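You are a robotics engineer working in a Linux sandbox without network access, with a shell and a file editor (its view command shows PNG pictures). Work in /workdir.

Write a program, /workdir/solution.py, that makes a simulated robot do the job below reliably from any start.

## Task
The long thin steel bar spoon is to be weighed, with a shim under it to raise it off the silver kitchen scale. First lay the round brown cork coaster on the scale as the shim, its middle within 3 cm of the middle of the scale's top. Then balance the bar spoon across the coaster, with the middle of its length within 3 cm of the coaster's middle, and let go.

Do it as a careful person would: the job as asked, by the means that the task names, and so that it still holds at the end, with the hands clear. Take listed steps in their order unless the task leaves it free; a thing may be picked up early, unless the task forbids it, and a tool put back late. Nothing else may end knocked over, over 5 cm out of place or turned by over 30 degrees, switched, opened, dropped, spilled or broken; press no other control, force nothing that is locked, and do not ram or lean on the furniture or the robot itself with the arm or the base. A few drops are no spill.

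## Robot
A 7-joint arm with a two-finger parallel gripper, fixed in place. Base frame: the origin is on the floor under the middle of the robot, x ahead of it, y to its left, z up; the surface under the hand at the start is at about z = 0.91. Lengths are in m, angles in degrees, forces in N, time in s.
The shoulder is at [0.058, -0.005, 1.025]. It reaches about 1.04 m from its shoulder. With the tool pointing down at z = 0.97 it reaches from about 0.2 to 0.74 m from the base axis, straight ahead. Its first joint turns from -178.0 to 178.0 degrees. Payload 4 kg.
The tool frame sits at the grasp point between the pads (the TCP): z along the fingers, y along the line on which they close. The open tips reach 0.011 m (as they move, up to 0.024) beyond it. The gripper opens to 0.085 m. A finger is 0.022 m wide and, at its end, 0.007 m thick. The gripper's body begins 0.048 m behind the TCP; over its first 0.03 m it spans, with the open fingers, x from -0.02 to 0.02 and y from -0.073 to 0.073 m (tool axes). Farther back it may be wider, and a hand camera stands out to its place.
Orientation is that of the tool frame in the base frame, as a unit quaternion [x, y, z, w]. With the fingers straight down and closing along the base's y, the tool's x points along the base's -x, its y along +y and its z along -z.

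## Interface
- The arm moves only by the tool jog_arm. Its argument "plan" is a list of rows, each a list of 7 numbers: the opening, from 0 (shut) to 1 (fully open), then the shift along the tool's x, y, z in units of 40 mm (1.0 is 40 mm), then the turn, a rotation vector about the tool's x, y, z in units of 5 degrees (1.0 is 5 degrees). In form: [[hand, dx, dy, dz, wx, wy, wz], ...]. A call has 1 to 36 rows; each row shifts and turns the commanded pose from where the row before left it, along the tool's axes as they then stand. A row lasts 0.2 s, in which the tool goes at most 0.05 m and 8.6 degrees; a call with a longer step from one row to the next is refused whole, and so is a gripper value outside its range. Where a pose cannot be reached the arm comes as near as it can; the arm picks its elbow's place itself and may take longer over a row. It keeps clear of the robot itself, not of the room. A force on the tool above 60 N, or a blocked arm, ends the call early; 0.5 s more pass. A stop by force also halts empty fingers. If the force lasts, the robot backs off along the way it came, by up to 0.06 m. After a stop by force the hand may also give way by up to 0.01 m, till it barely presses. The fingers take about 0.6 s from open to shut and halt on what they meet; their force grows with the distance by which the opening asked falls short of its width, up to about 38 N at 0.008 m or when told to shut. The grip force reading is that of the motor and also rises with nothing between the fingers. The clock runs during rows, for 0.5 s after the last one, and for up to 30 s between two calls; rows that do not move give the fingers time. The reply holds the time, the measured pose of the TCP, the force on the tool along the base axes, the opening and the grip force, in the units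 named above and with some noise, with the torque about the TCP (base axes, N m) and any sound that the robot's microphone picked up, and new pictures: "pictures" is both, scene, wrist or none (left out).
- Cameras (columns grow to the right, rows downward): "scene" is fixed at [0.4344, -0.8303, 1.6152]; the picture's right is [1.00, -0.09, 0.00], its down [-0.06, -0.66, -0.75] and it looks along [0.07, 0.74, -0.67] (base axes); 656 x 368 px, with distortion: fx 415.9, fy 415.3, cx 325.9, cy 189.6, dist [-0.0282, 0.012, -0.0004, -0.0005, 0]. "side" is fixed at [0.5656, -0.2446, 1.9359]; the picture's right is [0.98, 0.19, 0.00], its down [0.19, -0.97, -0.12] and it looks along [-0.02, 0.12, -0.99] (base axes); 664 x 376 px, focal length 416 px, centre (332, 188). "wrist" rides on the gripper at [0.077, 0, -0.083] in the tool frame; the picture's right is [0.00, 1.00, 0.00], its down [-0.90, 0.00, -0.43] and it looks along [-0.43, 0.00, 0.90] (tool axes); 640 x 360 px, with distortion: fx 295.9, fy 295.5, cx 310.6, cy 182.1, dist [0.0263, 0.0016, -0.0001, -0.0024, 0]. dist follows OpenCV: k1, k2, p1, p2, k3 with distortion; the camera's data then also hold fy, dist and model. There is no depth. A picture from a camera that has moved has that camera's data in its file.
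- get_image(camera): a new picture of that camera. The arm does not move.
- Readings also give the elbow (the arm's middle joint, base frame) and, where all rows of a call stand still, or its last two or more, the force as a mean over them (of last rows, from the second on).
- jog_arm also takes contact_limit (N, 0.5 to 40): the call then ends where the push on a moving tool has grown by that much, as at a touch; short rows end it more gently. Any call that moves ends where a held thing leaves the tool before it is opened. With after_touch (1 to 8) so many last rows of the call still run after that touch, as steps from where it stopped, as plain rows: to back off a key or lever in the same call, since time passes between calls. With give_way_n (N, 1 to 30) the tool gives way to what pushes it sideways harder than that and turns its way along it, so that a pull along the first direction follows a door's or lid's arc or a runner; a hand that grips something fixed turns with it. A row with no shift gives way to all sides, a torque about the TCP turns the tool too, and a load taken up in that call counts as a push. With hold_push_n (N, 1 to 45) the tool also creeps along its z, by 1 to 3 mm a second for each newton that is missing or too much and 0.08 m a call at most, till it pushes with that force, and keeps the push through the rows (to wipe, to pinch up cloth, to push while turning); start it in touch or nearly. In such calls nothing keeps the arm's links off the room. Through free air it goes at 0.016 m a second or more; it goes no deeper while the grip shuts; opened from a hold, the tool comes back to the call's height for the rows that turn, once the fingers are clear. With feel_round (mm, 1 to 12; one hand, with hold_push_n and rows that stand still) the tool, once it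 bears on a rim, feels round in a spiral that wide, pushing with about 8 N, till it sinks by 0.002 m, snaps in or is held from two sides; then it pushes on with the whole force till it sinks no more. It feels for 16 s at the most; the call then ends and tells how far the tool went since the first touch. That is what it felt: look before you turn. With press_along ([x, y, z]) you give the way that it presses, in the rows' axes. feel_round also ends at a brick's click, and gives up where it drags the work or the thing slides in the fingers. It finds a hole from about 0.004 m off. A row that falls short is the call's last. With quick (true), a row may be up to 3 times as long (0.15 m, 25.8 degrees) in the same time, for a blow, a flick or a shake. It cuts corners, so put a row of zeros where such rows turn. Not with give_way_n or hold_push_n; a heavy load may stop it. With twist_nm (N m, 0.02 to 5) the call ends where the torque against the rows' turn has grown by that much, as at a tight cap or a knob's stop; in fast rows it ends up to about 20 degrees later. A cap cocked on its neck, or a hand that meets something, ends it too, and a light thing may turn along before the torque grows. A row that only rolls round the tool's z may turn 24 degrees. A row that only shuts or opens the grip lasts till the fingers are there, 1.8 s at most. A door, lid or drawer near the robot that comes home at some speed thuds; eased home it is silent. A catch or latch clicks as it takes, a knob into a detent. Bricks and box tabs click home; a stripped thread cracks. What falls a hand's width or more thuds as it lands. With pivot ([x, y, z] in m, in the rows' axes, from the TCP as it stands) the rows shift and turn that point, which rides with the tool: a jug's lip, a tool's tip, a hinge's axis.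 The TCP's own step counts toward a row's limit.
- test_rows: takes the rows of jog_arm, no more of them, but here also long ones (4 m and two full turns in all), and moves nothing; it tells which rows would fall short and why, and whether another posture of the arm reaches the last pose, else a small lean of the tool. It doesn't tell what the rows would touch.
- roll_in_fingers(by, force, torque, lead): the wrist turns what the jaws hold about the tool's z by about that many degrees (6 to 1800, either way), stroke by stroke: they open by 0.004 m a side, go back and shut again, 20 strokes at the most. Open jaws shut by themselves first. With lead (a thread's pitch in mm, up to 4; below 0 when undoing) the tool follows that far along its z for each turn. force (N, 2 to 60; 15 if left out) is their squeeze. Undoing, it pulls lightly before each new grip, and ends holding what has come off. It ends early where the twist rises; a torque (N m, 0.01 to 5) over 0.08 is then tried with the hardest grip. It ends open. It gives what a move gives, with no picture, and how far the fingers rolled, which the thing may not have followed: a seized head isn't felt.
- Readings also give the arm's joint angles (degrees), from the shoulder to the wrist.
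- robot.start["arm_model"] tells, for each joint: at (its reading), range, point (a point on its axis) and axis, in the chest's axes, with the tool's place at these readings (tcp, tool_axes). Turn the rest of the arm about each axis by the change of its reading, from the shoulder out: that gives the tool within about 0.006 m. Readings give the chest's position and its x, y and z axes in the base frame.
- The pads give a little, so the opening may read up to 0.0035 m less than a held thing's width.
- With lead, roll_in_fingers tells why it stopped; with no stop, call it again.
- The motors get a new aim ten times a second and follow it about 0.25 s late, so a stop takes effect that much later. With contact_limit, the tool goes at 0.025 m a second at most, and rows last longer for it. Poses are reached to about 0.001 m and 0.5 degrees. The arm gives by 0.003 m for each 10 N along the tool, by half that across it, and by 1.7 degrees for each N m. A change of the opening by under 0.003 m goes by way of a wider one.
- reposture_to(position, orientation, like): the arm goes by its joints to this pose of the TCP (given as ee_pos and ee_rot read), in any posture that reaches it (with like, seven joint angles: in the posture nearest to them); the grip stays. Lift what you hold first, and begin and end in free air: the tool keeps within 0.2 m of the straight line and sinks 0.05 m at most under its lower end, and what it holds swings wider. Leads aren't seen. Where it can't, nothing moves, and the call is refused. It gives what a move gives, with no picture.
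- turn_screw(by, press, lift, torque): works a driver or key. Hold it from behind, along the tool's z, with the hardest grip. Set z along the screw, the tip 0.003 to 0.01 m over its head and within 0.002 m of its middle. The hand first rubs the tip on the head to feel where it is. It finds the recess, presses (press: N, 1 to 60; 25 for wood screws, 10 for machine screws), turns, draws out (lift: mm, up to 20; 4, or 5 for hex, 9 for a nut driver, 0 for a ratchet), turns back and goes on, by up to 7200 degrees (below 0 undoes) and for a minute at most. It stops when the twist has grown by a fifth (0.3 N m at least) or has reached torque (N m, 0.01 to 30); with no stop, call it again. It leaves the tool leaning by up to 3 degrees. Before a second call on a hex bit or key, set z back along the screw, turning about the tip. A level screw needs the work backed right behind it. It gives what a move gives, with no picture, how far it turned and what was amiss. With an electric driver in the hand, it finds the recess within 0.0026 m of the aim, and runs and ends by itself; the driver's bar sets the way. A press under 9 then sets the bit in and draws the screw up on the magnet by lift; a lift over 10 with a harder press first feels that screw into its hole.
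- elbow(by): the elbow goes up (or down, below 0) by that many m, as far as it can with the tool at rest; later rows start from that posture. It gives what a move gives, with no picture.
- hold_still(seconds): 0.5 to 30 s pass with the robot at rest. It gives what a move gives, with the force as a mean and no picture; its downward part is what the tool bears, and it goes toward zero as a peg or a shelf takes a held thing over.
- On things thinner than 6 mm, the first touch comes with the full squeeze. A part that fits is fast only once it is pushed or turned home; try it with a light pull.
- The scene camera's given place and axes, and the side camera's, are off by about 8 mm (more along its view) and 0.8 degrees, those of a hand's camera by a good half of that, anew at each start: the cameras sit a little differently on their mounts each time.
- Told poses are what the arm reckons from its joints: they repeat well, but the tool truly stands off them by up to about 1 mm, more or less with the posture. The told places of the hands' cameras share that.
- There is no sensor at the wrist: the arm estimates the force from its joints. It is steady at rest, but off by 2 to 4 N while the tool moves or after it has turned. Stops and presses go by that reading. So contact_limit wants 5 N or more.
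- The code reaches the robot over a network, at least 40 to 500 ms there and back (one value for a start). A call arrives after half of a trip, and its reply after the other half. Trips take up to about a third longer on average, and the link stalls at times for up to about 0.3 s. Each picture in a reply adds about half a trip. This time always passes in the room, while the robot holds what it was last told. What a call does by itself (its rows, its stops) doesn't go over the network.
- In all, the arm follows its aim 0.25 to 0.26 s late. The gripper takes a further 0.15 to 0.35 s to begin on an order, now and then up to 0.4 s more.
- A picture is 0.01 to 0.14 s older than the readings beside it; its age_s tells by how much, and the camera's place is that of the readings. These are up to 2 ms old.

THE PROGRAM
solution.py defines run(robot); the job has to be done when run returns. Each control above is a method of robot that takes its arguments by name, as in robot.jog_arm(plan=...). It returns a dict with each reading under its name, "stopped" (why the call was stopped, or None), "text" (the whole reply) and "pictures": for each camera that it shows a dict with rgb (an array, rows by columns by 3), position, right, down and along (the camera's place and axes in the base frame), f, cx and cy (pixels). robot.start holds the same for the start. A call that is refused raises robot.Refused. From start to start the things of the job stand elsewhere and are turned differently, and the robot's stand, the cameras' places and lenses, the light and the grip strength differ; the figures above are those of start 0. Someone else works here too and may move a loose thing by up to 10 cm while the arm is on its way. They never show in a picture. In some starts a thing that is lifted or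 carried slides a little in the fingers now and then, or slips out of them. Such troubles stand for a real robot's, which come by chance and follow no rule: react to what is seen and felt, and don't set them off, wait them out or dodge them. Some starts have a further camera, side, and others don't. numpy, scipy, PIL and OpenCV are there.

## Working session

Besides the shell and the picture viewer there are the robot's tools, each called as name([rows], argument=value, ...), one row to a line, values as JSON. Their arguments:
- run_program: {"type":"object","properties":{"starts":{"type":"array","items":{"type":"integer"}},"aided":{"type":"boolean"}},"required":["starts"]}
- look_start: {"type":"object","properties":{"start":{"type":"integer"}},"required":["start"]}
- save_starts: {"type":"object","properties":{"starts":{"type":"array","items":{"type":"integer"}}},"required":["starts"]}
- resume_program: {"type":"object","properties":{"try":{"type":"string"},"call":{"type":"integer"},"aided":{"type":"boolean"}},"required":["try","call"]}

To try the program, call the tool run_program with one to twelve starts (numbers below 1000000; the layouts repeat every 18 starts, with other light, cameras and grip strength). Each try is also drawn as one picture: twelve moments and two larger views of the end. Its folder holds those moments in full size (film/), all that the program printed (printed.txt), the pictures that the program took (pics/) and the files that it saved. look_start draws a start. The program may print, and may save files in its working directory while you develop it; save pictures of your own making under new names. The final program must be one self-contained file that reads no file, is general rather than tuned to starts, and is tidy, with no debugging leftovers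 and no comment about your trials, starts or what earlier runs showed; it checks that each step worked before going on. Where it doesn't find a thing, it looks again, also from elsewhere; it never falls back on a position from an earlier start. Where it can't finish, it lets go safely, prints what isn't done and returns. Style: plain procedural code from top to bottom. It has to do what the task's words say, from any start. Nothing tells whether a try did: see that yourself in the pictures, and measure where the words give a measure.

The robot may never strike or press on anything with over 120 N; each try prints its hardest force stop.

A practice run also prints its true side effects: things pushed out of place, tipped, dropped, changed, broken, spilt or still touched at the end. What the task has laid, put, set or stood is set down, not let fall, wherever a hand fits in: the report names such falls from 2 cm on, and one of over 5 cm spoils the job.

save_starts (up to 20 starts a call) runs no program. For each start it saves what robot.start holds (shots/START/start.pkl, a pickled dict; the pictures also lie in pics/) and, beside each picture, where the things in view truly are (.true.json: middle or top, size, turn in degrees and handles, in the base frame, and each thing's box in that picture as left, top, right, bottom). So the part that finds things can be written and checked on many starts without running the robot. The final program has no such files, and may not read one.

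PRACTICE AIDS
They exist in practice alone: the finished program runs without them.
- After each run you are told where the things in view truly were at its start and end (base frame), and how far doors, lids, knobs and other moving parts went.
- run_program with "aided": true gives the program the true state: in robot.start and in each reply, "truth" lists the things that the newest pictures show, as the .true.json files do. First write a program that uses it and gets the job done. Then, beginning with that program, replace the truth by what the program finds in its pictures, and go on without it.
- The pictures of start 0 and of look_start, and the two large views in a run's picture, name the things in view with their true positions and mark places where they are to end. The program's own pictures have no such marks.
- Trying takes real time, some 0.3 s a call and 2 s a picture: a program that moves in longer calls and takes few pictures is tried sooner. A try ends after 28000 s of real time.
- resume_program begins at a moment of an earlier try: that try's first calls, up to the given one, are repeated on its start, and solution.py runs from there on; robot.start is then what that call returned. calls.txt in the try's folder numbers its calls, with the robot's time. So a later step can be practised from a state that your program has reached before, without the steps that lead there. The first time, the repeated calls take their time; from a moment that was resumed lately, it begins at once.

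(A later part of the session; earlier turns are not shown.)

View /workdir/dev/sheet3.png

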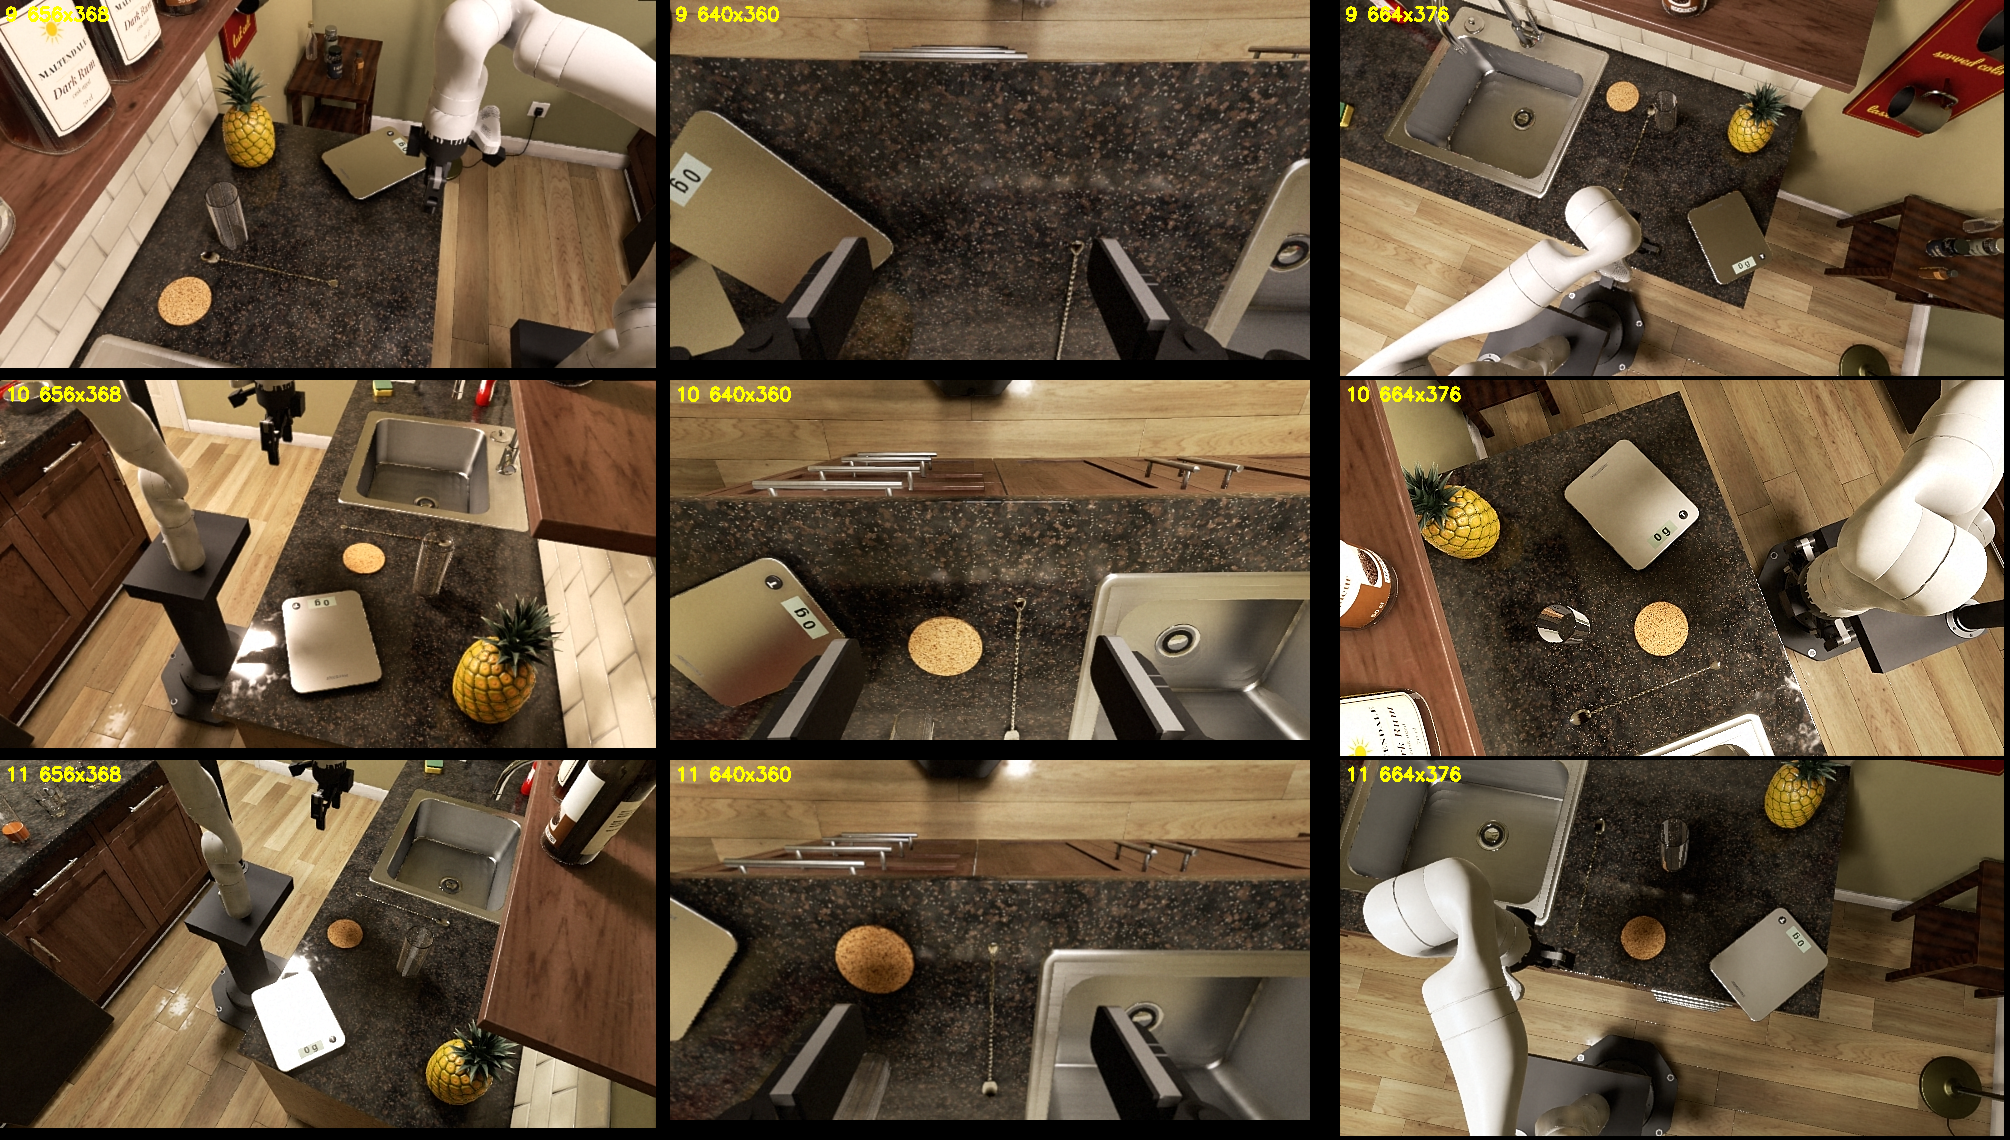

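View /workdir/dev/sheet4.png

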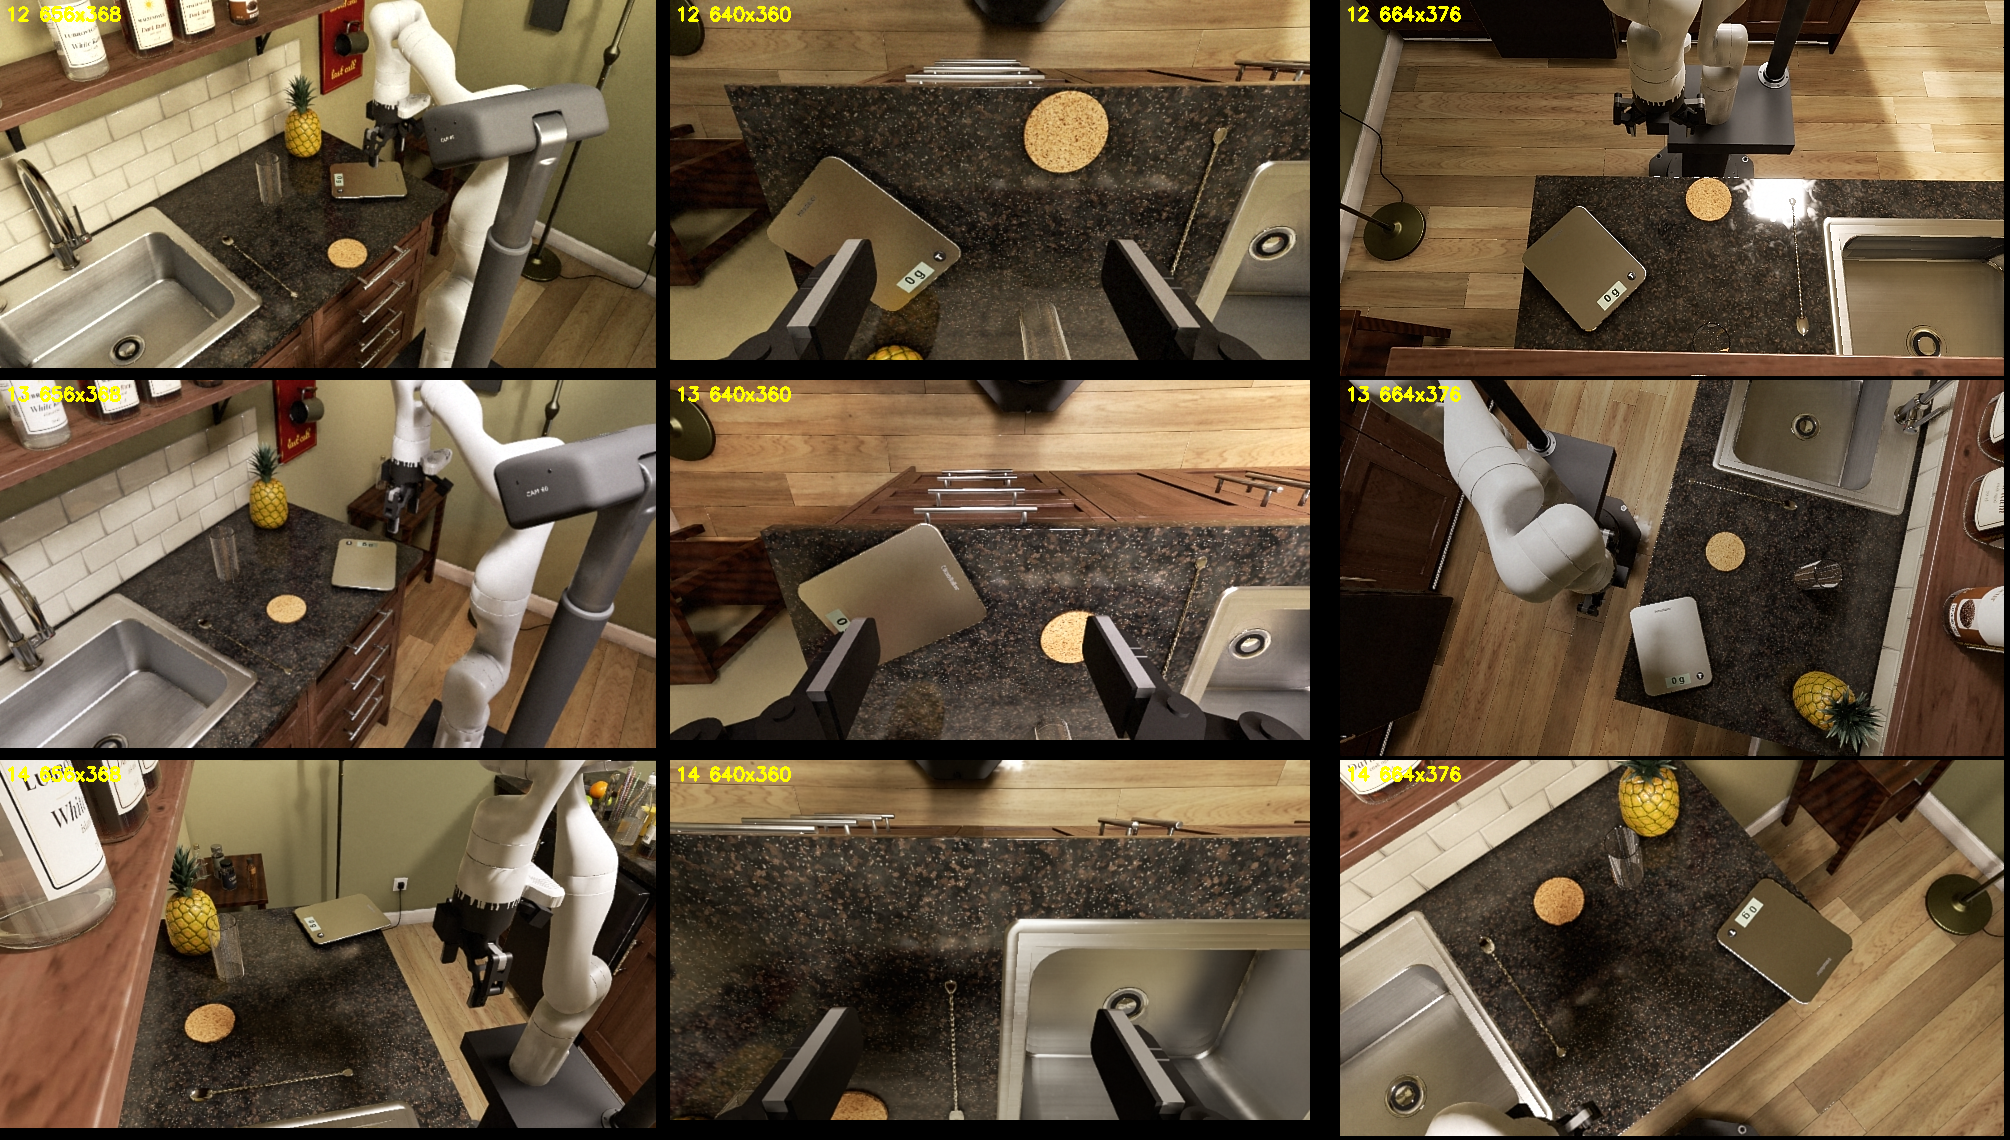

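View /workdir/dev/sheet5.png

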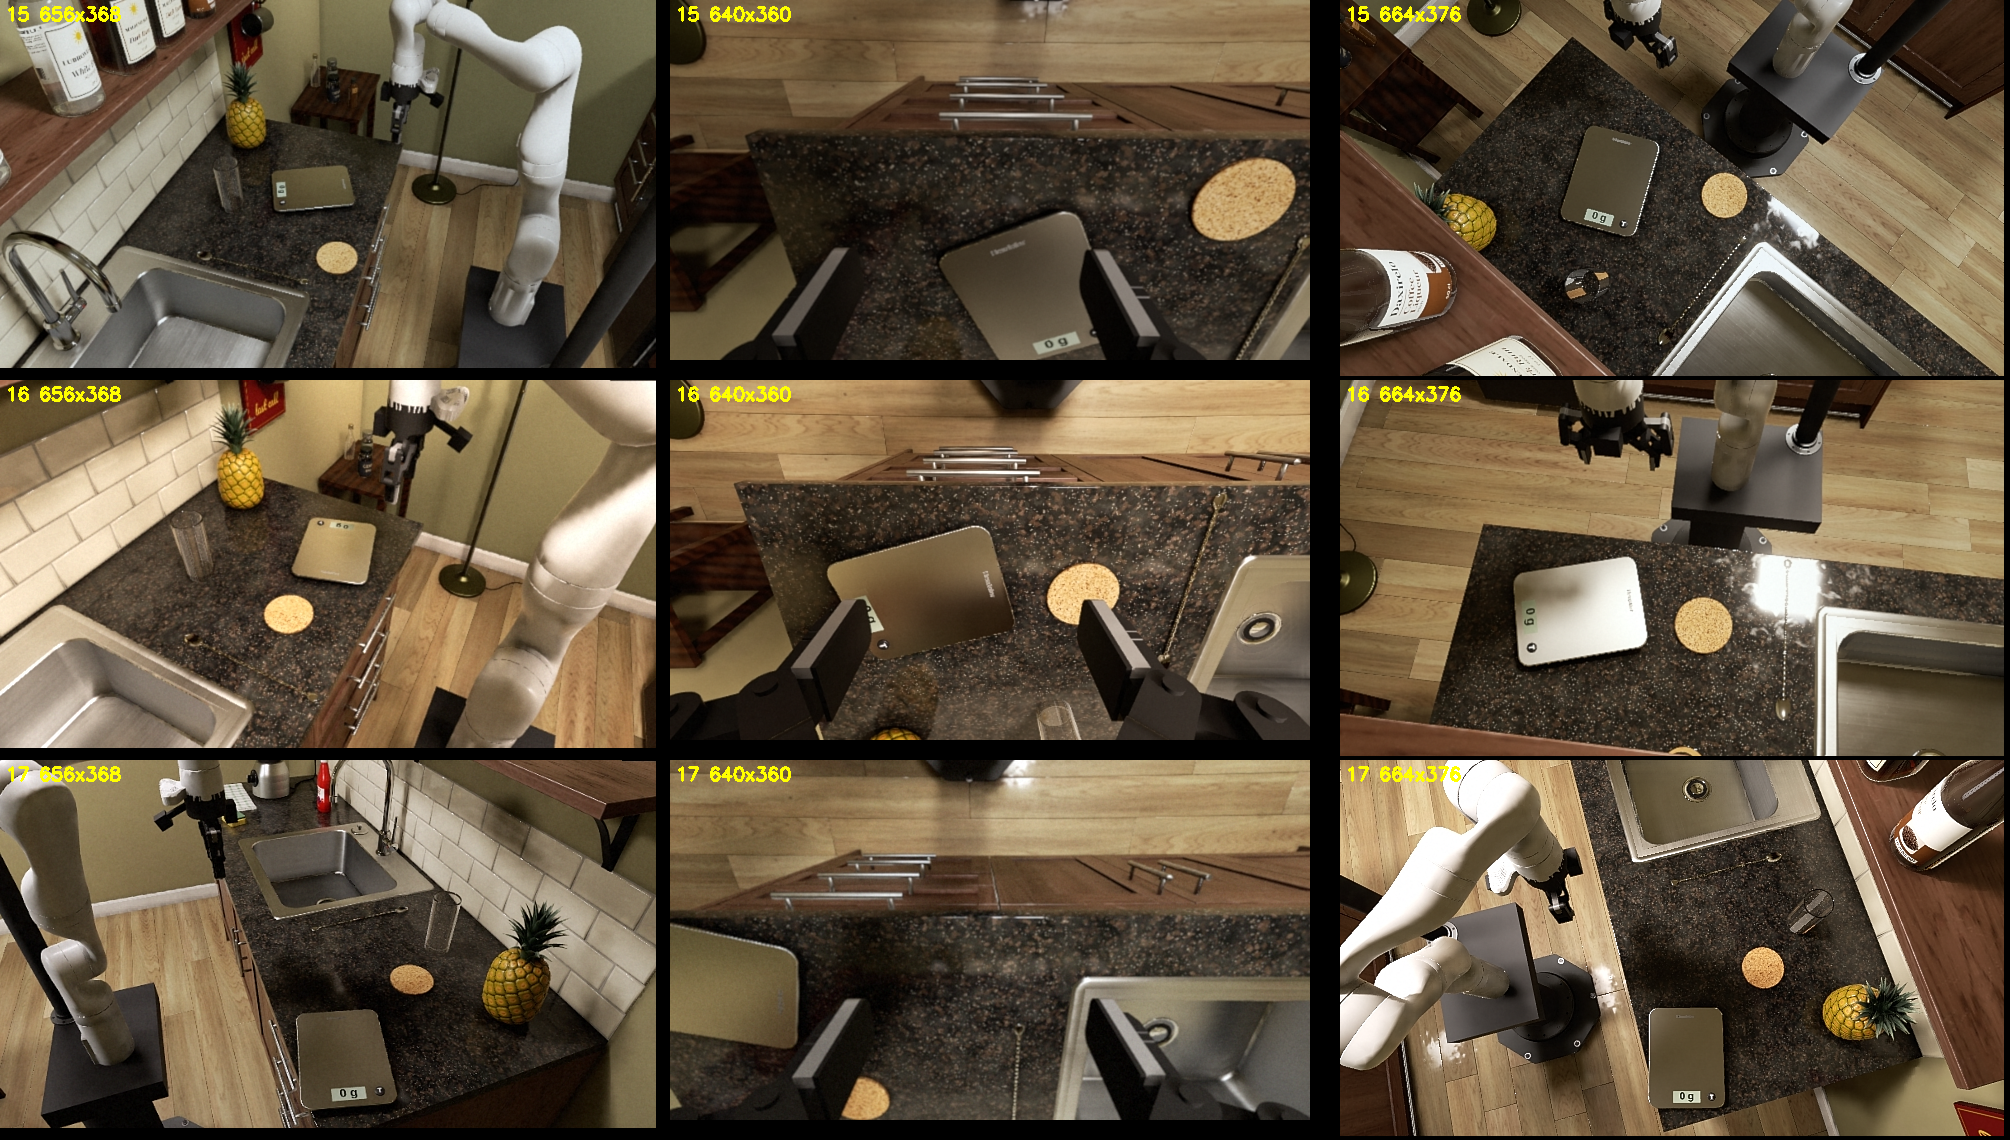

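```bash
cd /workdir; cat > dev/lib0.py <<'E'
import numpy as np, cv2, pickle
from scipy.spatial.transform import Rotation as Rot
np.set_printoptions(precision=4, suppress=True, linewidth=160)
S = {}
def init(robot):
    S['robot'] = robot; S['last'] = robot.start; S['grip'] = 1.0
def pose():
    r = S['last']
    return np.array(r['ee_pos']), Rot.from_quat(r['ee_rot']).as_matrix()
def tool(yaw=0, lean=0, side=0):
    """down pointing; yaw about z; lean: fingers point forward by that many degrees"""
    base = np.diag([-1., 1., -1.])
    return Rot.from_euler('z', yaw, degrees=True).as_matrix() @ Rot.from_euler('y', -lean, degrees=True).as_matrix() @ Rot.from_euler('x', side, degrees=True).as_matrix() @ base
def rows_to(p0, R0, p1, R1, grip, step=0.03, turn=7.0):
    rv = Rot.from_matrix(R0.T @ R1).as_rotvec()
    n = int(max(1, np.ceil(np.linalg.norm(p1 - p0) / step), np.ceil(np.degrees(np.linalg.norm(rv)) / turn)))
    rows = []
    for i in range(n):
        R = R0 @ Rot.from_rotvec(rv * i / n).as_matrix()
        rows.append([grip, *(R.T @ (p1 - p0) / n / 0.04), *(np.degrees(rv) / n / 5)])
    return [[float(v) for v in r] for r in rows]
def show(tag):
    r = S['last']; p, R = pose()
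    print(f"{tag}: t={r['time_s']} p={p} z={R[:,2]} F={r['ft_force']} w={r['width']} gf={r['gripper_force']} stop={r['stopped']} q={r['joint angles']}")
def move(p, R=None, grip=None, step=0.03, turn=7.0, tag='move', **kw):
    p0, R0 = pose()
    if R is None: R = R0
    if grip is not None: S['grip'] = grip
    rows = rows_to(p0, R0, np.array(p, float), R, S['grip'], step, turn)
    pics = kw.pop('pictures', 'none')
    while rows:
        S['last'] = S['robot'].jog_arm(plan=rows[:36], pictures=pics if len(rows) <= 36 else 'none', **kw); rows = rows[36:]
        if S['last']['stopped']: break
    show(tag)
    return S['last']
def grip(g, n=1, **kw):
    S['grip'] = g
    S['last'] = S['robot'].jog_arm(plan=[[g, 0, 0, 0, 0, 0, 0]] * n, **kw); show('grip')
    return S['last']
def truth(name, r=None):
    for t in (r or S['last']).get('truth', []):
        if t['name'] == name: return t
def snap(cam):
    r = S['robot'].get_image(camera=cam)
    return r
E
cat > dev/e1.py <<'E'
def run(robot):
    init(robot)
    print(robot.start['truth'])
    c = np.array(truth('coaster')['centre'])
    R = tool()
    move([c[0]-0.05, c[1], 1.0], R, pictures='wrist')
    print(S['last']['text'])
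    move([c[0]-0.05, c[1], 0.935], R)
    move([c[0]-0.05, c[1], 0.91], R, contact_limit=6, step=0.005)
    print(S['last']['text'])
    p,_ = pose()
    z = p[2] + 0.003
    move([c[0]-0.05, c[1], z], R, pictures='wrist')
    move([c[0]-0.03, c[1], z], R, step=0.004, pictures='wrist')
    print(truth('coaster'))
    grip(0.9, pictures='wrist')
    print(truth('coaster'))
    grip(0.0, pictures='wrist')
    print(truth('coaster'))
    move([c[0]-0.03, c[1], z+0.05], R, step=0.01, pictures='both')
    print(truth('coaster'))
    print(S['last']['text'])
E
cat dev/lib0.py dev/e1.py > solution.py
```

```text
(no output)
```

run_program(starts=[0], aided=true)

```text
start 0: the program ran to its end; ended at 12 s after 8 calls; force stops 1, the hardest at 60 N; side effects: none; picture: runs/002_start0/film.png
truly, at the start (base frame, m): coaster middle [0.481, -0.051, 0.913], turned -88.0 degrees; kitchen scale middle [0.555, -0.36, 0.919], turned 101.0 degrees; bar spoon middle [0.73, 0.097, 0.914], turned 0.0 degrees; kitchen scale tare button middle [0.628, -0.289, 0.929], slid to -0.0 (shut 0.0, open 0.002)
truly, at the end (base frame, m): coaster middle [0.447, -0.099, 0.913], turned -84.0 degrees; kitchen scale middle [0.555, -0.36, 0.919], turned 101.0 degrees; bar spoon middle [0.73, 0.097, 0.914], turned 0.0 degrees; top back bar drawer middle [0.625, -0.193, 0.787], slid to 0.0 (shut 0.0, open 0.475); kitchen scale tare button middle [0.628, -0.289, 0.929], slid to -0.0 (shut 0.0, open 0.002); tall glass middle [0.77, -0.003, 0.985], turned -90.0 degrees; second back bar drawer middle [0.625, -0.193, 0.642], slid to 0.0 (shut 0.0, open 0.475)
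truly, parts that move: kitchen scale tare button slides from 0 (shut) to 2 (open) mm: -0 at the start, -0 to -0 on the way, -0 at the end; top back bar drawer slides from 0 (shut) to 475 (open) mm: 0 at the start, 0 to 0 on the way, 0 at the end; second back bar drawer slides from 0 (shut) to 475 (open) mm: 0 at the start, 0 to 0 on the way, 0 at the end
: 5.2
ee_pos: [0.4319, -0.0504, 0.9261]
ee_rot: [0.0, 1.0, -0.002, 0.0]
ft_force: [0.0, 0.6, 2.3]
ft_torque: [-0.16, 0.1, -0.07]
width: 0.0853
gripper_force: 0.1
joint angles: [-1.4, 17.3, 8.1, 110.3, -2.7, 52.7, -169.3]
elbow: [0.1861, -0.0079, 1.4258]
joints allow a turn about the tool's z of: [10.0, -360.0]
chest position: [0.0, 0.0001, 1.0249]
chest axes: [[1.0, 0.0, 0.0], [0.0, 1.0, 0.0], [0.0, 0.0, 1.0]]
stopped in row 5: the force on the tool changed by as much as was asked; the commanded pose now lies on the row's line, as far along as the tool got
move: t=6.0 p=[ 0.4305 -0.0515  0.9286] z=[ 0.     0.006 -1.   ] F=[0.6, -0.2, 0.1] w=0.0853 gf=0.1 stop=None q=[-2.1, 16.9, 8.0, 110.2, -3.3, 53.1, -168.3]
move: t=7.8 p=[ 0.4512 -0.0512  0.9297] z=[-0.002 -0.002 -1.   ] F=[-0.4, -0.8, 0.2] w=0.0853 gf=0.1 stop=None q=[-1.3, 19.2, 8.2, 106.5, -3.2, 54.6, -169.1]
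{'name': 'coaster', 'centre': [0.445, -0.115, 0.913], 'size': [0.1, 0.1, 0.006], 'yaw': -84.0, 'tilt': 0, 'foot_top_z': [0.91, 0.916]}
grip: t=9.0 p=[ 0.4513 -0.0512  0.9298] z=[ 0.    -0.004 -1.   ] F=[-0.4, -0.4, -0.3] w=0.0771 gf=0.1 stop=None q=[-1.1, 19.2, 8.3, 106.5, -3.1, 54.5, -169.3]
{'name': 'coaster', 'centre': [0.445, -0.115, 0.913], 'size': [0.1, 0.1, 0.006], 'yaw': -84.0, 'tilt': 0, 'foot_top_z': [0.91, 0.916]}
grip: t=10.4 p=[ 0.4536 -0.0562  0.9397] z=[ 0.0039 -0.018  -0.9998] F=[-1.5, -1.9, 4.7] w=0.0 gf=0.1 stop=stopped in row 1: the force on the tool passed its limit at 60 N (the readings are from after the stop); the commanded pose is now the measured one q=[-0.7, 18.5, 8.9, 105.5, -2.2, 55.8, -170.4]
{'name': 'coaster', 'centre': [0.447, -0.099, 0.913], 'size': [0.1, 0.1, 0.006], 'yaw': -84.0, 'tilt': 0, 'foot_top_z': [0.91, 0.917]}
move: t=11.8 p=[ 0.4502 -0.0505  0.9787] z=[ 0.004  0.002 -1.   ] F=[-0.7, -0.8, -0.3] w=0.0 gf=29.1 stop=None q=[-0.6, 15.4, 9.0, 101.7, -2.8, 63.0, -169.3]
{'name': 'coaster', 'centre': [0.447, -0.099, 0.913], 'size': [0.1, 0.1, 0.006], 'yaw': -84.0, 'tilt': 0, 'foot_top_z': [0.91, 0.916]}
time_s: 11.8
ee_pos: [0.4502, -0.0505, 0.9787]
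ee_rot: [-0.002, 1.0, 0.001, 0.002]
ft_force: [-0.7, -0.8, -0.3]
ft_torque: [0.19, -0.09, -0.21]
width: 0.0
gripper_force: 29.1
joint angles: [-0.6, 15.4, 9.0, 101.7, -2.8, 63.0, -169.3]
elbow: [0.172, -0.0069, 1.4301]
joints allow a turn about the tool's z of: [10.0, -360.0]
chest position: [0.0, 0.0001, 1.0249]
chest axes: [[1.0, 0.0, 0.0], [0.0, 1.0, 0.0], [0.0, 0.0, 1.0]]
stops so far: 1, the hardest at 60 N
```

```bash
cd /workdir; ls -R runs/002_start0; head -30 runs/002_start0/printed.txt | cut -c1-400; cat runs/002_start0/calls.txt | cut -c1-200
```

```text
runs/002_start0:
calls.txt
film
film.png
pics
printed.txt
solution.py

runs/002_start0/film:
00_0s.png
01_0s.png
02_5s.png
03_5s.png
04_5s.png
05_10s.png
06_10s.png
07_12s.png
08_12s.png
09_12s.png
10_12s.png
11_12s.png

runs/002_start0/pics:
000_scene.json
000_scene.png
000_side.json
000_side.png
000_wrist.json
000_wrist.png
001_wrist.json
001_wrist.png
005_wrist.json
005_wrist.png
006_wrist.json
006_wrist.png
007_wrist.json
007_wrist.png
008_wrist.json
008_wrist.png
010_scene.json
010_scene.png
010_wrist.json
010_wrist.png
[{'name': 'coaster', 'centre': [0.481, -0.051, 0.913], 'size': [0.1, 0.1, 0.006], 'yaw': -88.0, 'tilt': 0, 'foot_top_z': [0.91, 0.916]}, {'name': 'kitchen scale', 'centre': [0.555, -0.36, 0.919], 'size': [0.17, 0.22, 0.018], 'yaw': 101.0, 'tilt': 0, 'foot_top_z': [0.91, 0.928]}, {'name': 'bar spoon', 'centre': [0.73, 0.097, 0.914], 'size': [0.29, 0.024, 0.007], 'yaw': 0.0, 'tilt': 0, 'foot_top_z':
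move: t=2.6 p=[ 0.4306 -0.0511  0.9995] z=[ 0.    -0.002 -1.   ] F=[-0.7, -0.6, -0.1] w=0.0853 gf=0.2 stop=None q=[-1.7, 11.8, 7.7, 102.2, -1.6, 66.1, -170.1]
time_s: 2.6
ee_pos: [0.4306, -0.0511, 0.9995]
ee_rot: [-0.001, 1.0, -0.001, 0.0]
ft_force: [-0.7, -0.6, -0.1]
ft_torque: [0.06, -0.07, -0.09]
width: 0.0853
gripper_force: 0.2
joint angles: [-1.7, 11.8, 7.7, 102.2, -1.6, 66.1, -170.1]
elbow: [0.1468, -0.008, 1.4358]
joints allow a turn about the tool's z of: [10.0, -360.0]
chest position: [0.0, 0.0001, 1.0249]
chest axes: [[1.0, 0.0, 0.0], [0.0, 1.0, 0.0], [0.0, 0.0, 1.0]]
move: t=3.8 p=[ 0.4312 -0.0515  0.9352] z=[-0.002  0.    -1.   ] F=[-0.5, -0.1, 1.0] w=0.0853 gf=0.0 stop=None q=[-1.8, 16.4, 7.9, 109.4, -2.7, 54.5, -169.0]
move: t=5.2 p=[ 0.4319 -0.0504  0.9261] z=[ 0.    -0.004 -1.   ] F=[0.0, 0.6, 2.3] w=0.0853 gf=0.1 stop=stopped in row 5: the force on the tool changed by as much as was asked; the commanded pose now lies on the row's line, as far along as the tool got q=[-1.4, 17.3, 8.1, 110.3, -2.7, 52.7, -169.3]
time_s: 5.2
ee_pos: [0.4319, -0.0504, 0.9261]
ee_rot: [0.0, 1.0, -0.002, 0.0]
ft_force: [0.0, 0.6, 2.3]
ft_torque: [-0.16, 0.1, -0.07]
width: 0.0853
gripper_force: 0.1
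joint angles: [-1.4, 17.3, 8.1, 110.3, -2.7, 52.7, -169.3]
elbow: [0.1861, -0.0079, 1.4258]
joints allow a turn about the tool's z of: [10.0, -360.0]
chest position: [0.0, 0.0001, 1.0249]
chest axes: [[1.0, 0.0, 0.0], [0.0, 1.0, 0.0], [0.0, 0.0, 1.0]]
stopped in row 5: the force on the tool changed by as much as was asked; the commanded pose now lies on the row's line, as far along as the tool got
move: t=6.0 p=[ 0.4305 -0.0515  0.9286] z=[ 0.     0.006 -1.   ] F=[0.6, -0.2, 0.1] w=0.0853 gf=0.1 stop=None q=[-2.1, 16.9, 8.0, 110.2, -3.3, 53.1, -168.3]
1 2.6 s jog_arm
2 3.8 s jog_arm
3 5.2 s jog_arm
4 6.0 s jog_arm
5 7.8 s jog_arm
6 9.0 s jog_arm
7 10.4 s jog_arm
8 11.8 s jog_arm
```

View /workdir/runs/002_start0/film.png

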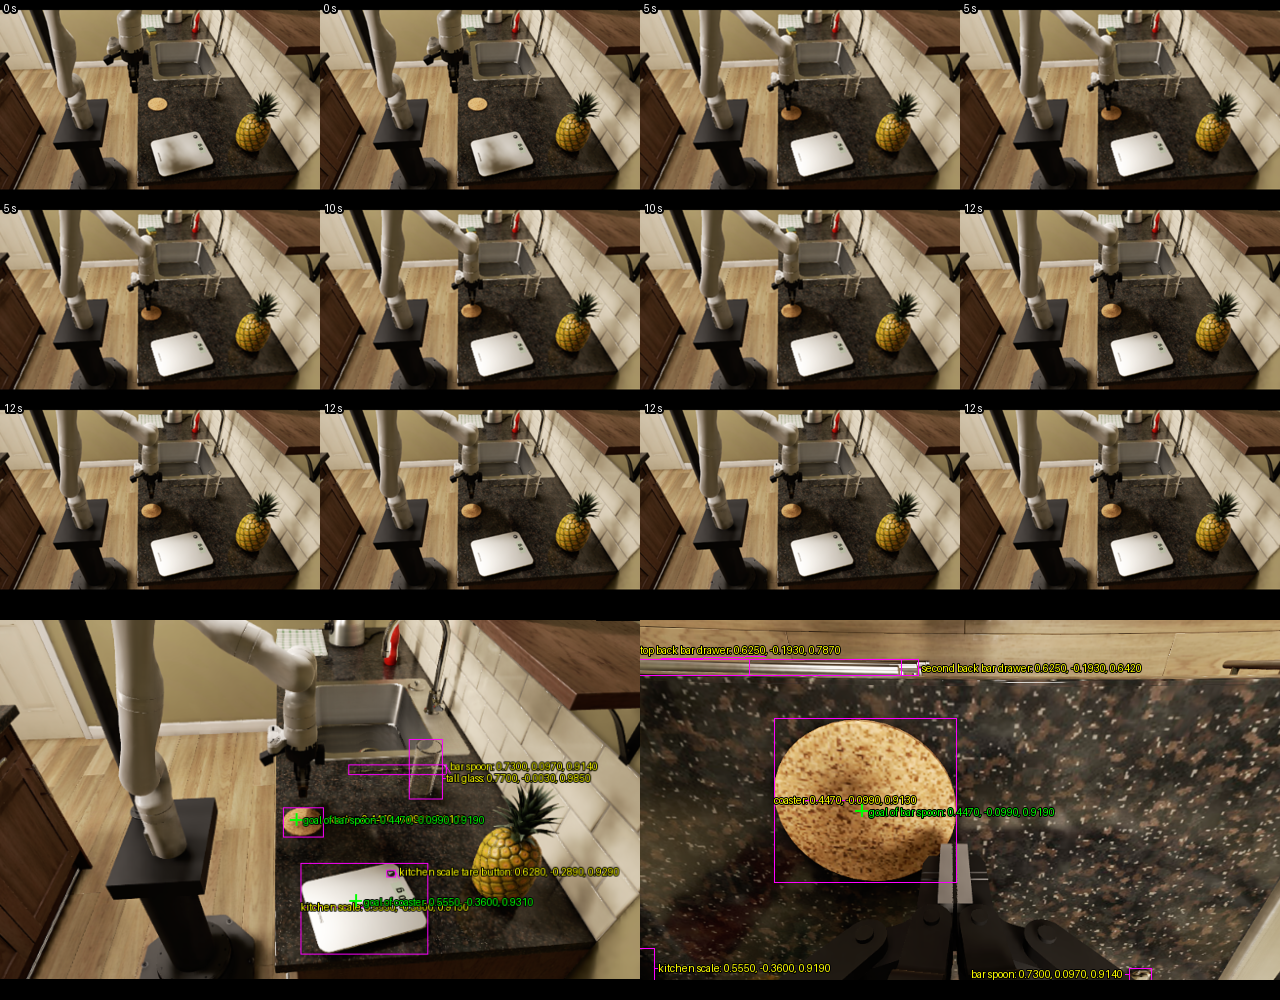

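```bash
cd /workdir; python3 - <<'E'
s=open('dev/lib0.py').read()
s=s.replace("S['grip'] = 1.0\n","S['grip'] = 1.0; S['cmd'] = pose()\n",1)
s=s.replace("    p0, R0 = pose()\n    if R is None","    p0, R0 = S['cmd']\n    if R is None")
s=s.replace("    show(tag)\n    return S['last']\ndef grip","    S['cmd'] = pose() if S['last']['stopped'] else (np.array(p, float), R)\n    show(tag)\n    return S['last']\ndef grip")
s=s.replace("show('grip')\n","show('grip')\n    if S['last']['stopped']: S['cmd'] = pose()\n")
s=s.replace("stop={r['stopped']}","stop={str(r['stopped'])[:50]}")
open('dev/lib0.py','w').write(s)
E
cat > dev/e1.py <<'E'
def run(robot):
    init(robot)
    c = np.array(truth('coaster')['centre'])
    R = tool()
    move([c[0]-0.05, c[1], 1.0], R)
    move([c[0]-0.05, c[1], 0.96], R, pictures='wrist')
    c = np.array(truth('coaster')['centre']); print(c)
    move([c[0]-0.06, c[1], 0.935], R)
    move([c[0]-0.06, c[1], 0.91], R, contact_limit=6, step=0.005)
    p,_ = pose()
    z = p[2] + 0.0025
    move([c[0]-0.06, c[1], z], R, pictures='wrist')
    move([c[0]-0.03, c[1], z], R, step=0.004, pictures='wrist')
    print(truth('coaster'))
    grip(0.95, pictures='wrist')
    print(truth('coaster'))
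    grip(0.87, pictures='wrist')
    print(truth('coaster'))
    move([c[0]-0.03, c[1], z+0.05], R, step=0.01, pictures='both')
    print(truth('coaster'))
E
cat dev/lib0.py dev/e1.py > solution.py
```

```text
(no output)
```

run_program(starts=[0], aided=true)

```text
start 0: the program ran to its end; ended at 13 s after 9 calls; force stops 0; side effects: none; picture: runs/003_start0/film.png
truly, at the start (base frame, m): coaster middle [0.481, -0.051, 0.913], turned -88.0 degrees; kitchen scale middle [0.555, -0.36, 0.919], turned 101.0 degrees; bar spoon middle [0.73, 0.097, 0.914], turned 0.0 degrees; kitchen scale tare button middle [0.628, -0.289, 0.929], slid to -0.0 (shut 0.0, open 0.002)
truly, at the end (base frame, m): coaster middle [0.548, -0.054, 0.913], turned -91.0 degrees; kitchen scale middle [0.555, -0.36, 0.919], turned 101.0 degrees; bar spoon middle [0.73, 0.097, 0.914], turned 0.0 degrees; top back bar drawer middle [0.625, -0.193, 0.787], slid to 0.0 (shut 0.0, open 0.475); kitchen scale tare button middle [0.628, -0.289, 0.929], slid to -0.0 (shut 0.0, open 0.002); tall glass middle [0.77, -0.003, 0.985], turned -90.0 degrees
truly, parts that move: kitchen scale tare button slides from 0 (shut) to 2 (open) mm: -0 at the start, -0 to -0 on the way, -0 at the end; top back bar drawer slides from 0 (shut) to 475 (open) mm: 0 at the start, 0 to 0 on the way, 0 at the end; second back bar drawer slides from 0 (shut) to 475 (open) mm: 0 at the start, 0 to 0 on the way, 0 at the end
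move: t=2.6 p=[ 0.4309 -0.0508  0.9999] z=[ 0.    -0.002 -1.   ] F=[-1.2, -0.8, 0.0] w=0.0853 gf=0.2 stop=None q=[-1.6, 11.8, 7.7, 102.1, -1.6, 66.2, -170.2]
move: t=3.6 p=[ 0.4306 -0.0515  0.959 ] z=[-0.002  0.    -1.   ] F=[-0.8, -0.4, 0.8] w=0.0853 gf=0.1 stop=None q=[-1.8, 14.5, 7.8, 106.9, -2.2, 58.9, -169.4]
[ 0.495 -0.052  0.913]
move: t=4.4 p=[ 0.4348 -0.0523  0.9342] z=[-0.002  0.    -1.   ] F=[-0.6, -0.7, 1.0] w=0.0853 gf=0.0 stop=None q=[-1.9, 17.0, 7.9, 108.8, -2.8, 54.5, -168.9]
move: t=6.2 p=[ 0.4357 -0.052   0.9201] z=[ 0.  0. -1.] F=[0.9, -0.3, 0.7] w=0.0853 gf=0.4 stop=stopped in row 5: the force on the tool changed by q=[-1.8, 18.2, 8.0, 110.1, -3.2, 51.9, -168.5]
move: t=6.9 p=[ 0.4345 -0.0519  0.9222] z=[ 0.  0. -1.] F=[0.4, -0.2, -0.4] w=0.0853 gf=0.1 stop=None q=[-1.8, 17.9, 8.1, 110.1, -3.1, 52.2, -168.6]
move: t=9.1 p=[ 0.4639 -0.0518  0.9228] z=[ 0.  0. -1.] F=[0.2, 0.2, -2.5] w=0.0853 gf=0.1 stop=None q=[-1.3, 21.2, 8.3, 104.9, -3.6, 54.2, -168.8]
{'name': 'coaster', 'centre': [0.548, -0.054, 0.913], 'size': [0.1, 0.1, 0.006], 'yaw': -91.0, 'tilt': 0, 'foot_top_z': [0.91, 0.916]}
grip: t=10.3 p=[ 0.4637 -0.0518  0.9228] z=[ 0.  0. -1.] F=[-0.1, 0.5, -2.2] w=0.0812 gf=0.0 stop=None q=[-1.3, 21.2, 8.3, 104.9, -3.6, 54.1, -168.8]
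{'name': 'coaster', 'centre': [0.548, -0.054, 0.913], 'size': [0.1, 0.1, 0.006], 'yaw': -91.0, 'tilt': 0, 'foot_top_z': [0.91, 0.916]}
grip: t=11.5 p=[ 0.4641 -0.0515  0.9243] z=[ 0.  0. -1.] F=[-0.3, 1.2, 1.7] w=0.0743 gf=0.4 stop=None q=[-1.3, 21.1, 8.2, 104.8, -3.6, 54.4, -168.8]
{'name': 'coaster', 'centre': [0.548, -0.054, 0.913], 'size': [0.1, 0.1, 0.006], 'yaw': -91.0, 'tilt': 0, 'foot_top_z': [0.91, 0.916]}
move: t=13.3 p=[ 0.4636 -0.0525  0.9727] z=[ 0.    -0.002 -1.   ] F=[0.7, 0.9, -0.9] w=0.0743 gf=0.1 stop=None q=[-0.7, 17.5, 9.1, 99.9, -3.0, 62.8, -169.3]
{'name': 'coaster', 'centre': [0.548, -0.054, 0.913], 'size': [0.1, 0.1, 0.006], 'yaw': -91.0, 'tilt': 0, 'foot_top_z': [0.91, 0.916]}
```

```bash
cd /workdir; cat > dev/e1.py <<'E'
def run(robot):
    init(robot)
    c = np.array(truth('coaster')['centre'])
    R = tool()
    move([c[0]-0.05, c[1], 1.0], R)
    for k in range(6):
        move([c[0]-0.06, c[1], 0.96], R, pictures='wrist')
        c0, c = c, np.array(truth('coaster')['centre']); print(c)
        if np.linalg.norm(c-c0) < 0.002: break
    z = 0.9235
    move([c[0]-0.06, c[1], z], R, step=0.01, pictures='wrist')
    print(truth('coaster'))
    move([c[0]-0.03, c[1], z], R, step=0.004, pictures='wrist')
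    print(truth('coaster'))
    grip(0.95, pictures='wrist')
    print(truth('coaster'))
    grip(0.87, pictures='wrist')
    print(truth('coaster'))
    move([c[0]-0.03, c[1], z+0.05], R, step=0.01, pictures='both')
    print(truth('coaster'))
E
cat dev/lib0.py dev/e1.py > solution.py
```

```text
(no output)
```

run_program(starts=[0], aided=true)

```text
start 0: the program ran to its end; ended at 14 s after 9 calls; force stops 0; side effects: none; picture: runs/004_start0/film.png
truly, at the start (base frame, m): coaster middle [0.481, -0.051, 0.913], turned -88.0 degrees; kitchen scale middle [0.555, -0.36, 0.919], turned 101.0 degrees; bar spoon middle [0.73, 0.097, 0.914], turned 0.0 degrees; kitchen scale tare button middle [0.628, -0.289, 0.929], slid to -0.0 (shut 0.0, open 0.002)
truly, at the end (base frame, m): coaster middle [0.481, -0.111, 0.913], turned -92.0 degrees; kitchen scale middle [0.555, -0.36, 0.919], turned 101.0 degrees; bar spoon middle [0.73, 0.097, 0.914], turned 0.0 degrees; kitchen scale tare button middle [0.628, -0.289, 0.929], slid to -0.0 (shut 0.0, open 0.002); top back bar drawer middle [0.625, -0.193, 0.787], slid to 0.0 (shut 0.0, open 0.475); tall glass middle [0.77, -0.003, 0.985], turned -90.0 degrees; second back bar drawer middle [0.625, -0.193, 0.642], slid to 0.0 (shut 0.0, open 0.475)
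truly, parts that move: kitchen scale tare button slides from 0 (shut) to 2 (open) mm: -0 at the start, -0 to -0 on the way, -0 at the end; top back bar drawer slides from 0 (shut) to 475 (open) mm: 0 at the start, 0 to 0 on the way, 0 at the end; second back bar drawer slides from 0 (shut) to 475 (open) mm: 0 at the start, 0 to 0 on the way, 0 at the end
move: t=2.9 p=[ 0.4313 -0.0508  1.0001] z=[ 0.    -0.002 -1.   ] F=[-0.9, -0.5, 0.2] w=0.0853 gf=0.2 stop=None q=[-1.6, 11.8, 7.7, 102.1, -1.6, 66.2, -170.2]
move: t=3.8 p=[ 0.4206 -0.051   0.9595] z=[ 0.  0. -1.] F=[-0.7, -0.4, 1.3] w=0.0853 gf=0.1 stop=None q=[-1.8, 13.2, 7.9, 108.6, -2.1, 58.4, -169.4]
[ 0.478 -0.064  0.913]
move: t=4.7 p=[ 0.4179 -0.0646  0.9598] z=[ 0.  0. -1.] F=[-0.5, -1.0, 0.3] w=0.0853 gf=0.0 stop=None q=[-3.4, 13.1, 8.6, 108.7, -2.3, 58.3, -167.0]
[ 0.467 -0.112  0.913]
move: t=5.7 p=[ 0.407  -0.1129  0.96  ] z=[ 0.002  0.002 -1.   ] F=[0.2, -0.5, 0.8] w=0.0853 gf=0.1 stop=None q=[-9.2, 13.2, 11.1, 108.6, -3.1, 58.5, -158.3]
[ 0.467 -0.112  0.913]
move: t=7.1 p=[ 0.4071 -0.1124  0.9229] z=[-0.002  0.    -1.   ] F=[-1.0, -1.1, 0.8] w=0.0853 gf=0.0 stop=None q=[-9.2, 16.4, 11.2, 112.4, -4.0, 51.6, -157.6]
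{'name': 'coaster', 'centre': [0.467, -0.112, 0.913], 'size': [0.1, 0.1, 0.006], 'yaw': -91.0, 'tilt': 0, 'foot_top_z': [0.91, 0.916]}
move: t=9.4 p=[ 0.4371 -0.112   0.9231] z=[ 0.    -0.002 -1.   ] F=[-0.4, -0.4, -0.6] w=0.0853 gf=0.1 stop=None q=[-8.2, 19.6, 11.1, 107.4, -4.6, 53.4, -158.6]
{'name': 'coaster', 'centre': [0.474, -0.112, 0.913], 'size': [0.1, 0.1, 0.006], 'yaw': -92.0, 'tilt': 0, 'foot_top_z': [0.91, 0.916]}
grip: t=10.7 p=[ 0.4371 -0.1121  0.923 ] z=[ 0.  0. -1.] F=[-0.7, -0.6, -0.5] w=0.0812 gf=0.1 stop=None q=[-8.3, 19.6, 11.1, 107.4, -4.6, 53.4, -158.5]
{'name': 'coaster', 'centre': [0.477, -0.112, 0.913], 'size': [0.1, 0.1, 0.006], 'yaw': -91.0, 'tilt': 0, 'foot_top_z': [0.91, 0.916]}
grip: t=12.1 p=[ 0.4372 -0.1117  0.9243] z=[ 0.  0. -1.] F=[-1.2, 0.4, 2.9] w=0.0743 gf=1.2 stop=None q=[-8.2, 19.6, 11.1, 107.3, -4.6, 53.6, -158.5]
{'name': 'coaster', 'centre': [0.481, -0.111, 0.913], 'size': [0.1, 0.1, 0.006], 'yaw': -92.0, 'tilt': 0, 'foot_top_z': [0.91, 0.916]}
move: t=13.8 p=[ 0.4376 -0.1117  0.973 ] z=[ 0.  0. -1.] F=[0.4, -0.1, -0.3] w=0.0743 gf=0.1 stop=None q=[-7.3, 15.9, 11.9, 102.2, -3.6, 62.2, -159.4]
{'name': 'coaster', 'centre': [0.481, -0.111, 0.913], 'size': [0.1, 0.1, 0.006], 'yaw': -92.0, 'tilt': 0, 'foot_top_z': [0.91, 0.916]}
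```

```bash
cd /workdir; cat >> dev/lib0.py <<'E'
def fk(q):
    m = S['robot'].start['arm_model']
    R = np.eye(3); t = np.array(S['robot'].start['chest position'], float)
    pts, axs = [], []
    for a0, a, p, ax in zip(m['at'], q, m['point'], m['axis']):
        p = np.array(p); ax = np.array(ax) / np.linalg.norm(ax)
        pts.append(R @ p + t); axs.append(R @ ax)
        Q = cv2.Rodrigues(ax * np.radians(a - a0))[0]
        t = t + R @ (p - Q @ p); R = R @ Q
    return R @ np.array(m['tcp']) + t, R @ np.array(m['tool_axes']).T, np.array(pts), np.array(axs)
def ik(p, R, seed, rest=None):
    lim = np.array(S['robot'].start['arm_model']['range'])
    q = np.array(seed, float); rest = q.copy() if rest is None else np.array(rest, float)
    for it in range(80):
        P, Q, pts, axs = fk(q)
        e = np.r_[p - P, 0.3 * Rot.from_matrix(R @ Q.T).as_rotvec()]
        if np.linalg.norm(e) < 3e-4 and it > 10: return q
        J = np.vstack([np.cross(axs, P - pts).T, 0.3 * axs.T])
        Ji = J.T @ np.linalg.inv(J @ J.T + 1e-4 * np.eye(6))
        d = Ji @ e + (0.2 if it < 40 else 0) * (np.eye(7) - np.linalg.pinv(J) @ J) @ np.radians(rest - q)
        d *= min(1, 0.3 / max(np.abs(d).max(), 1e-9))
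        q = np.clip(q + np.degrees(d), lim[:, 0] + 2, lim[:, 1] - 2)
    return None
def top(yaw=0, lean=0):
    return tool(yaw, lean) @ np.diag([-1., -1., 1.])
def repost(p, R, like):
    S['last'] = S['robot'].reposture_to(position=[float(v) for v in p], orientation=[float(v) for v in Rot.from_matrix(R).as_quat()], like=[float(v) for v in like])
    S['cmd'] = (np.array(p, float), R); show('repost')
E
cat > dev/e2.py <<'E'
def run(robot):
    init(robot)
    p = np.array([0.48, -0.1, 1.2]); R = top(0, 30)
    q = ik(p, R, [-12, 0, 0, 90, 0, 60, 0]); print(q)
    repost(p, R, q)
    shots = []
    for p, R in [([0.48,-0.3,1.2], top(0,20)), ([0.48,-0.1,1.2], top(0,20)), ([0.48,0.1,1.2], top(0,20)),
                 ([0.58,0.1,1.15], top(0,50)), ([0.58,-0.1,1.15], top(0,50)), ([0.58,-0.3,1.15], top(0,50))]:
        r = move(p, R, step=0.045, pictures='wrist')
        shots.append(r)
    shots.append(snap('scene'))
    pickle.dump(shots, open('shots.pkl', 'wb'))
E
cat dev/lib0.py dev/e2.py > solution.py
```

```text
(no output)
```

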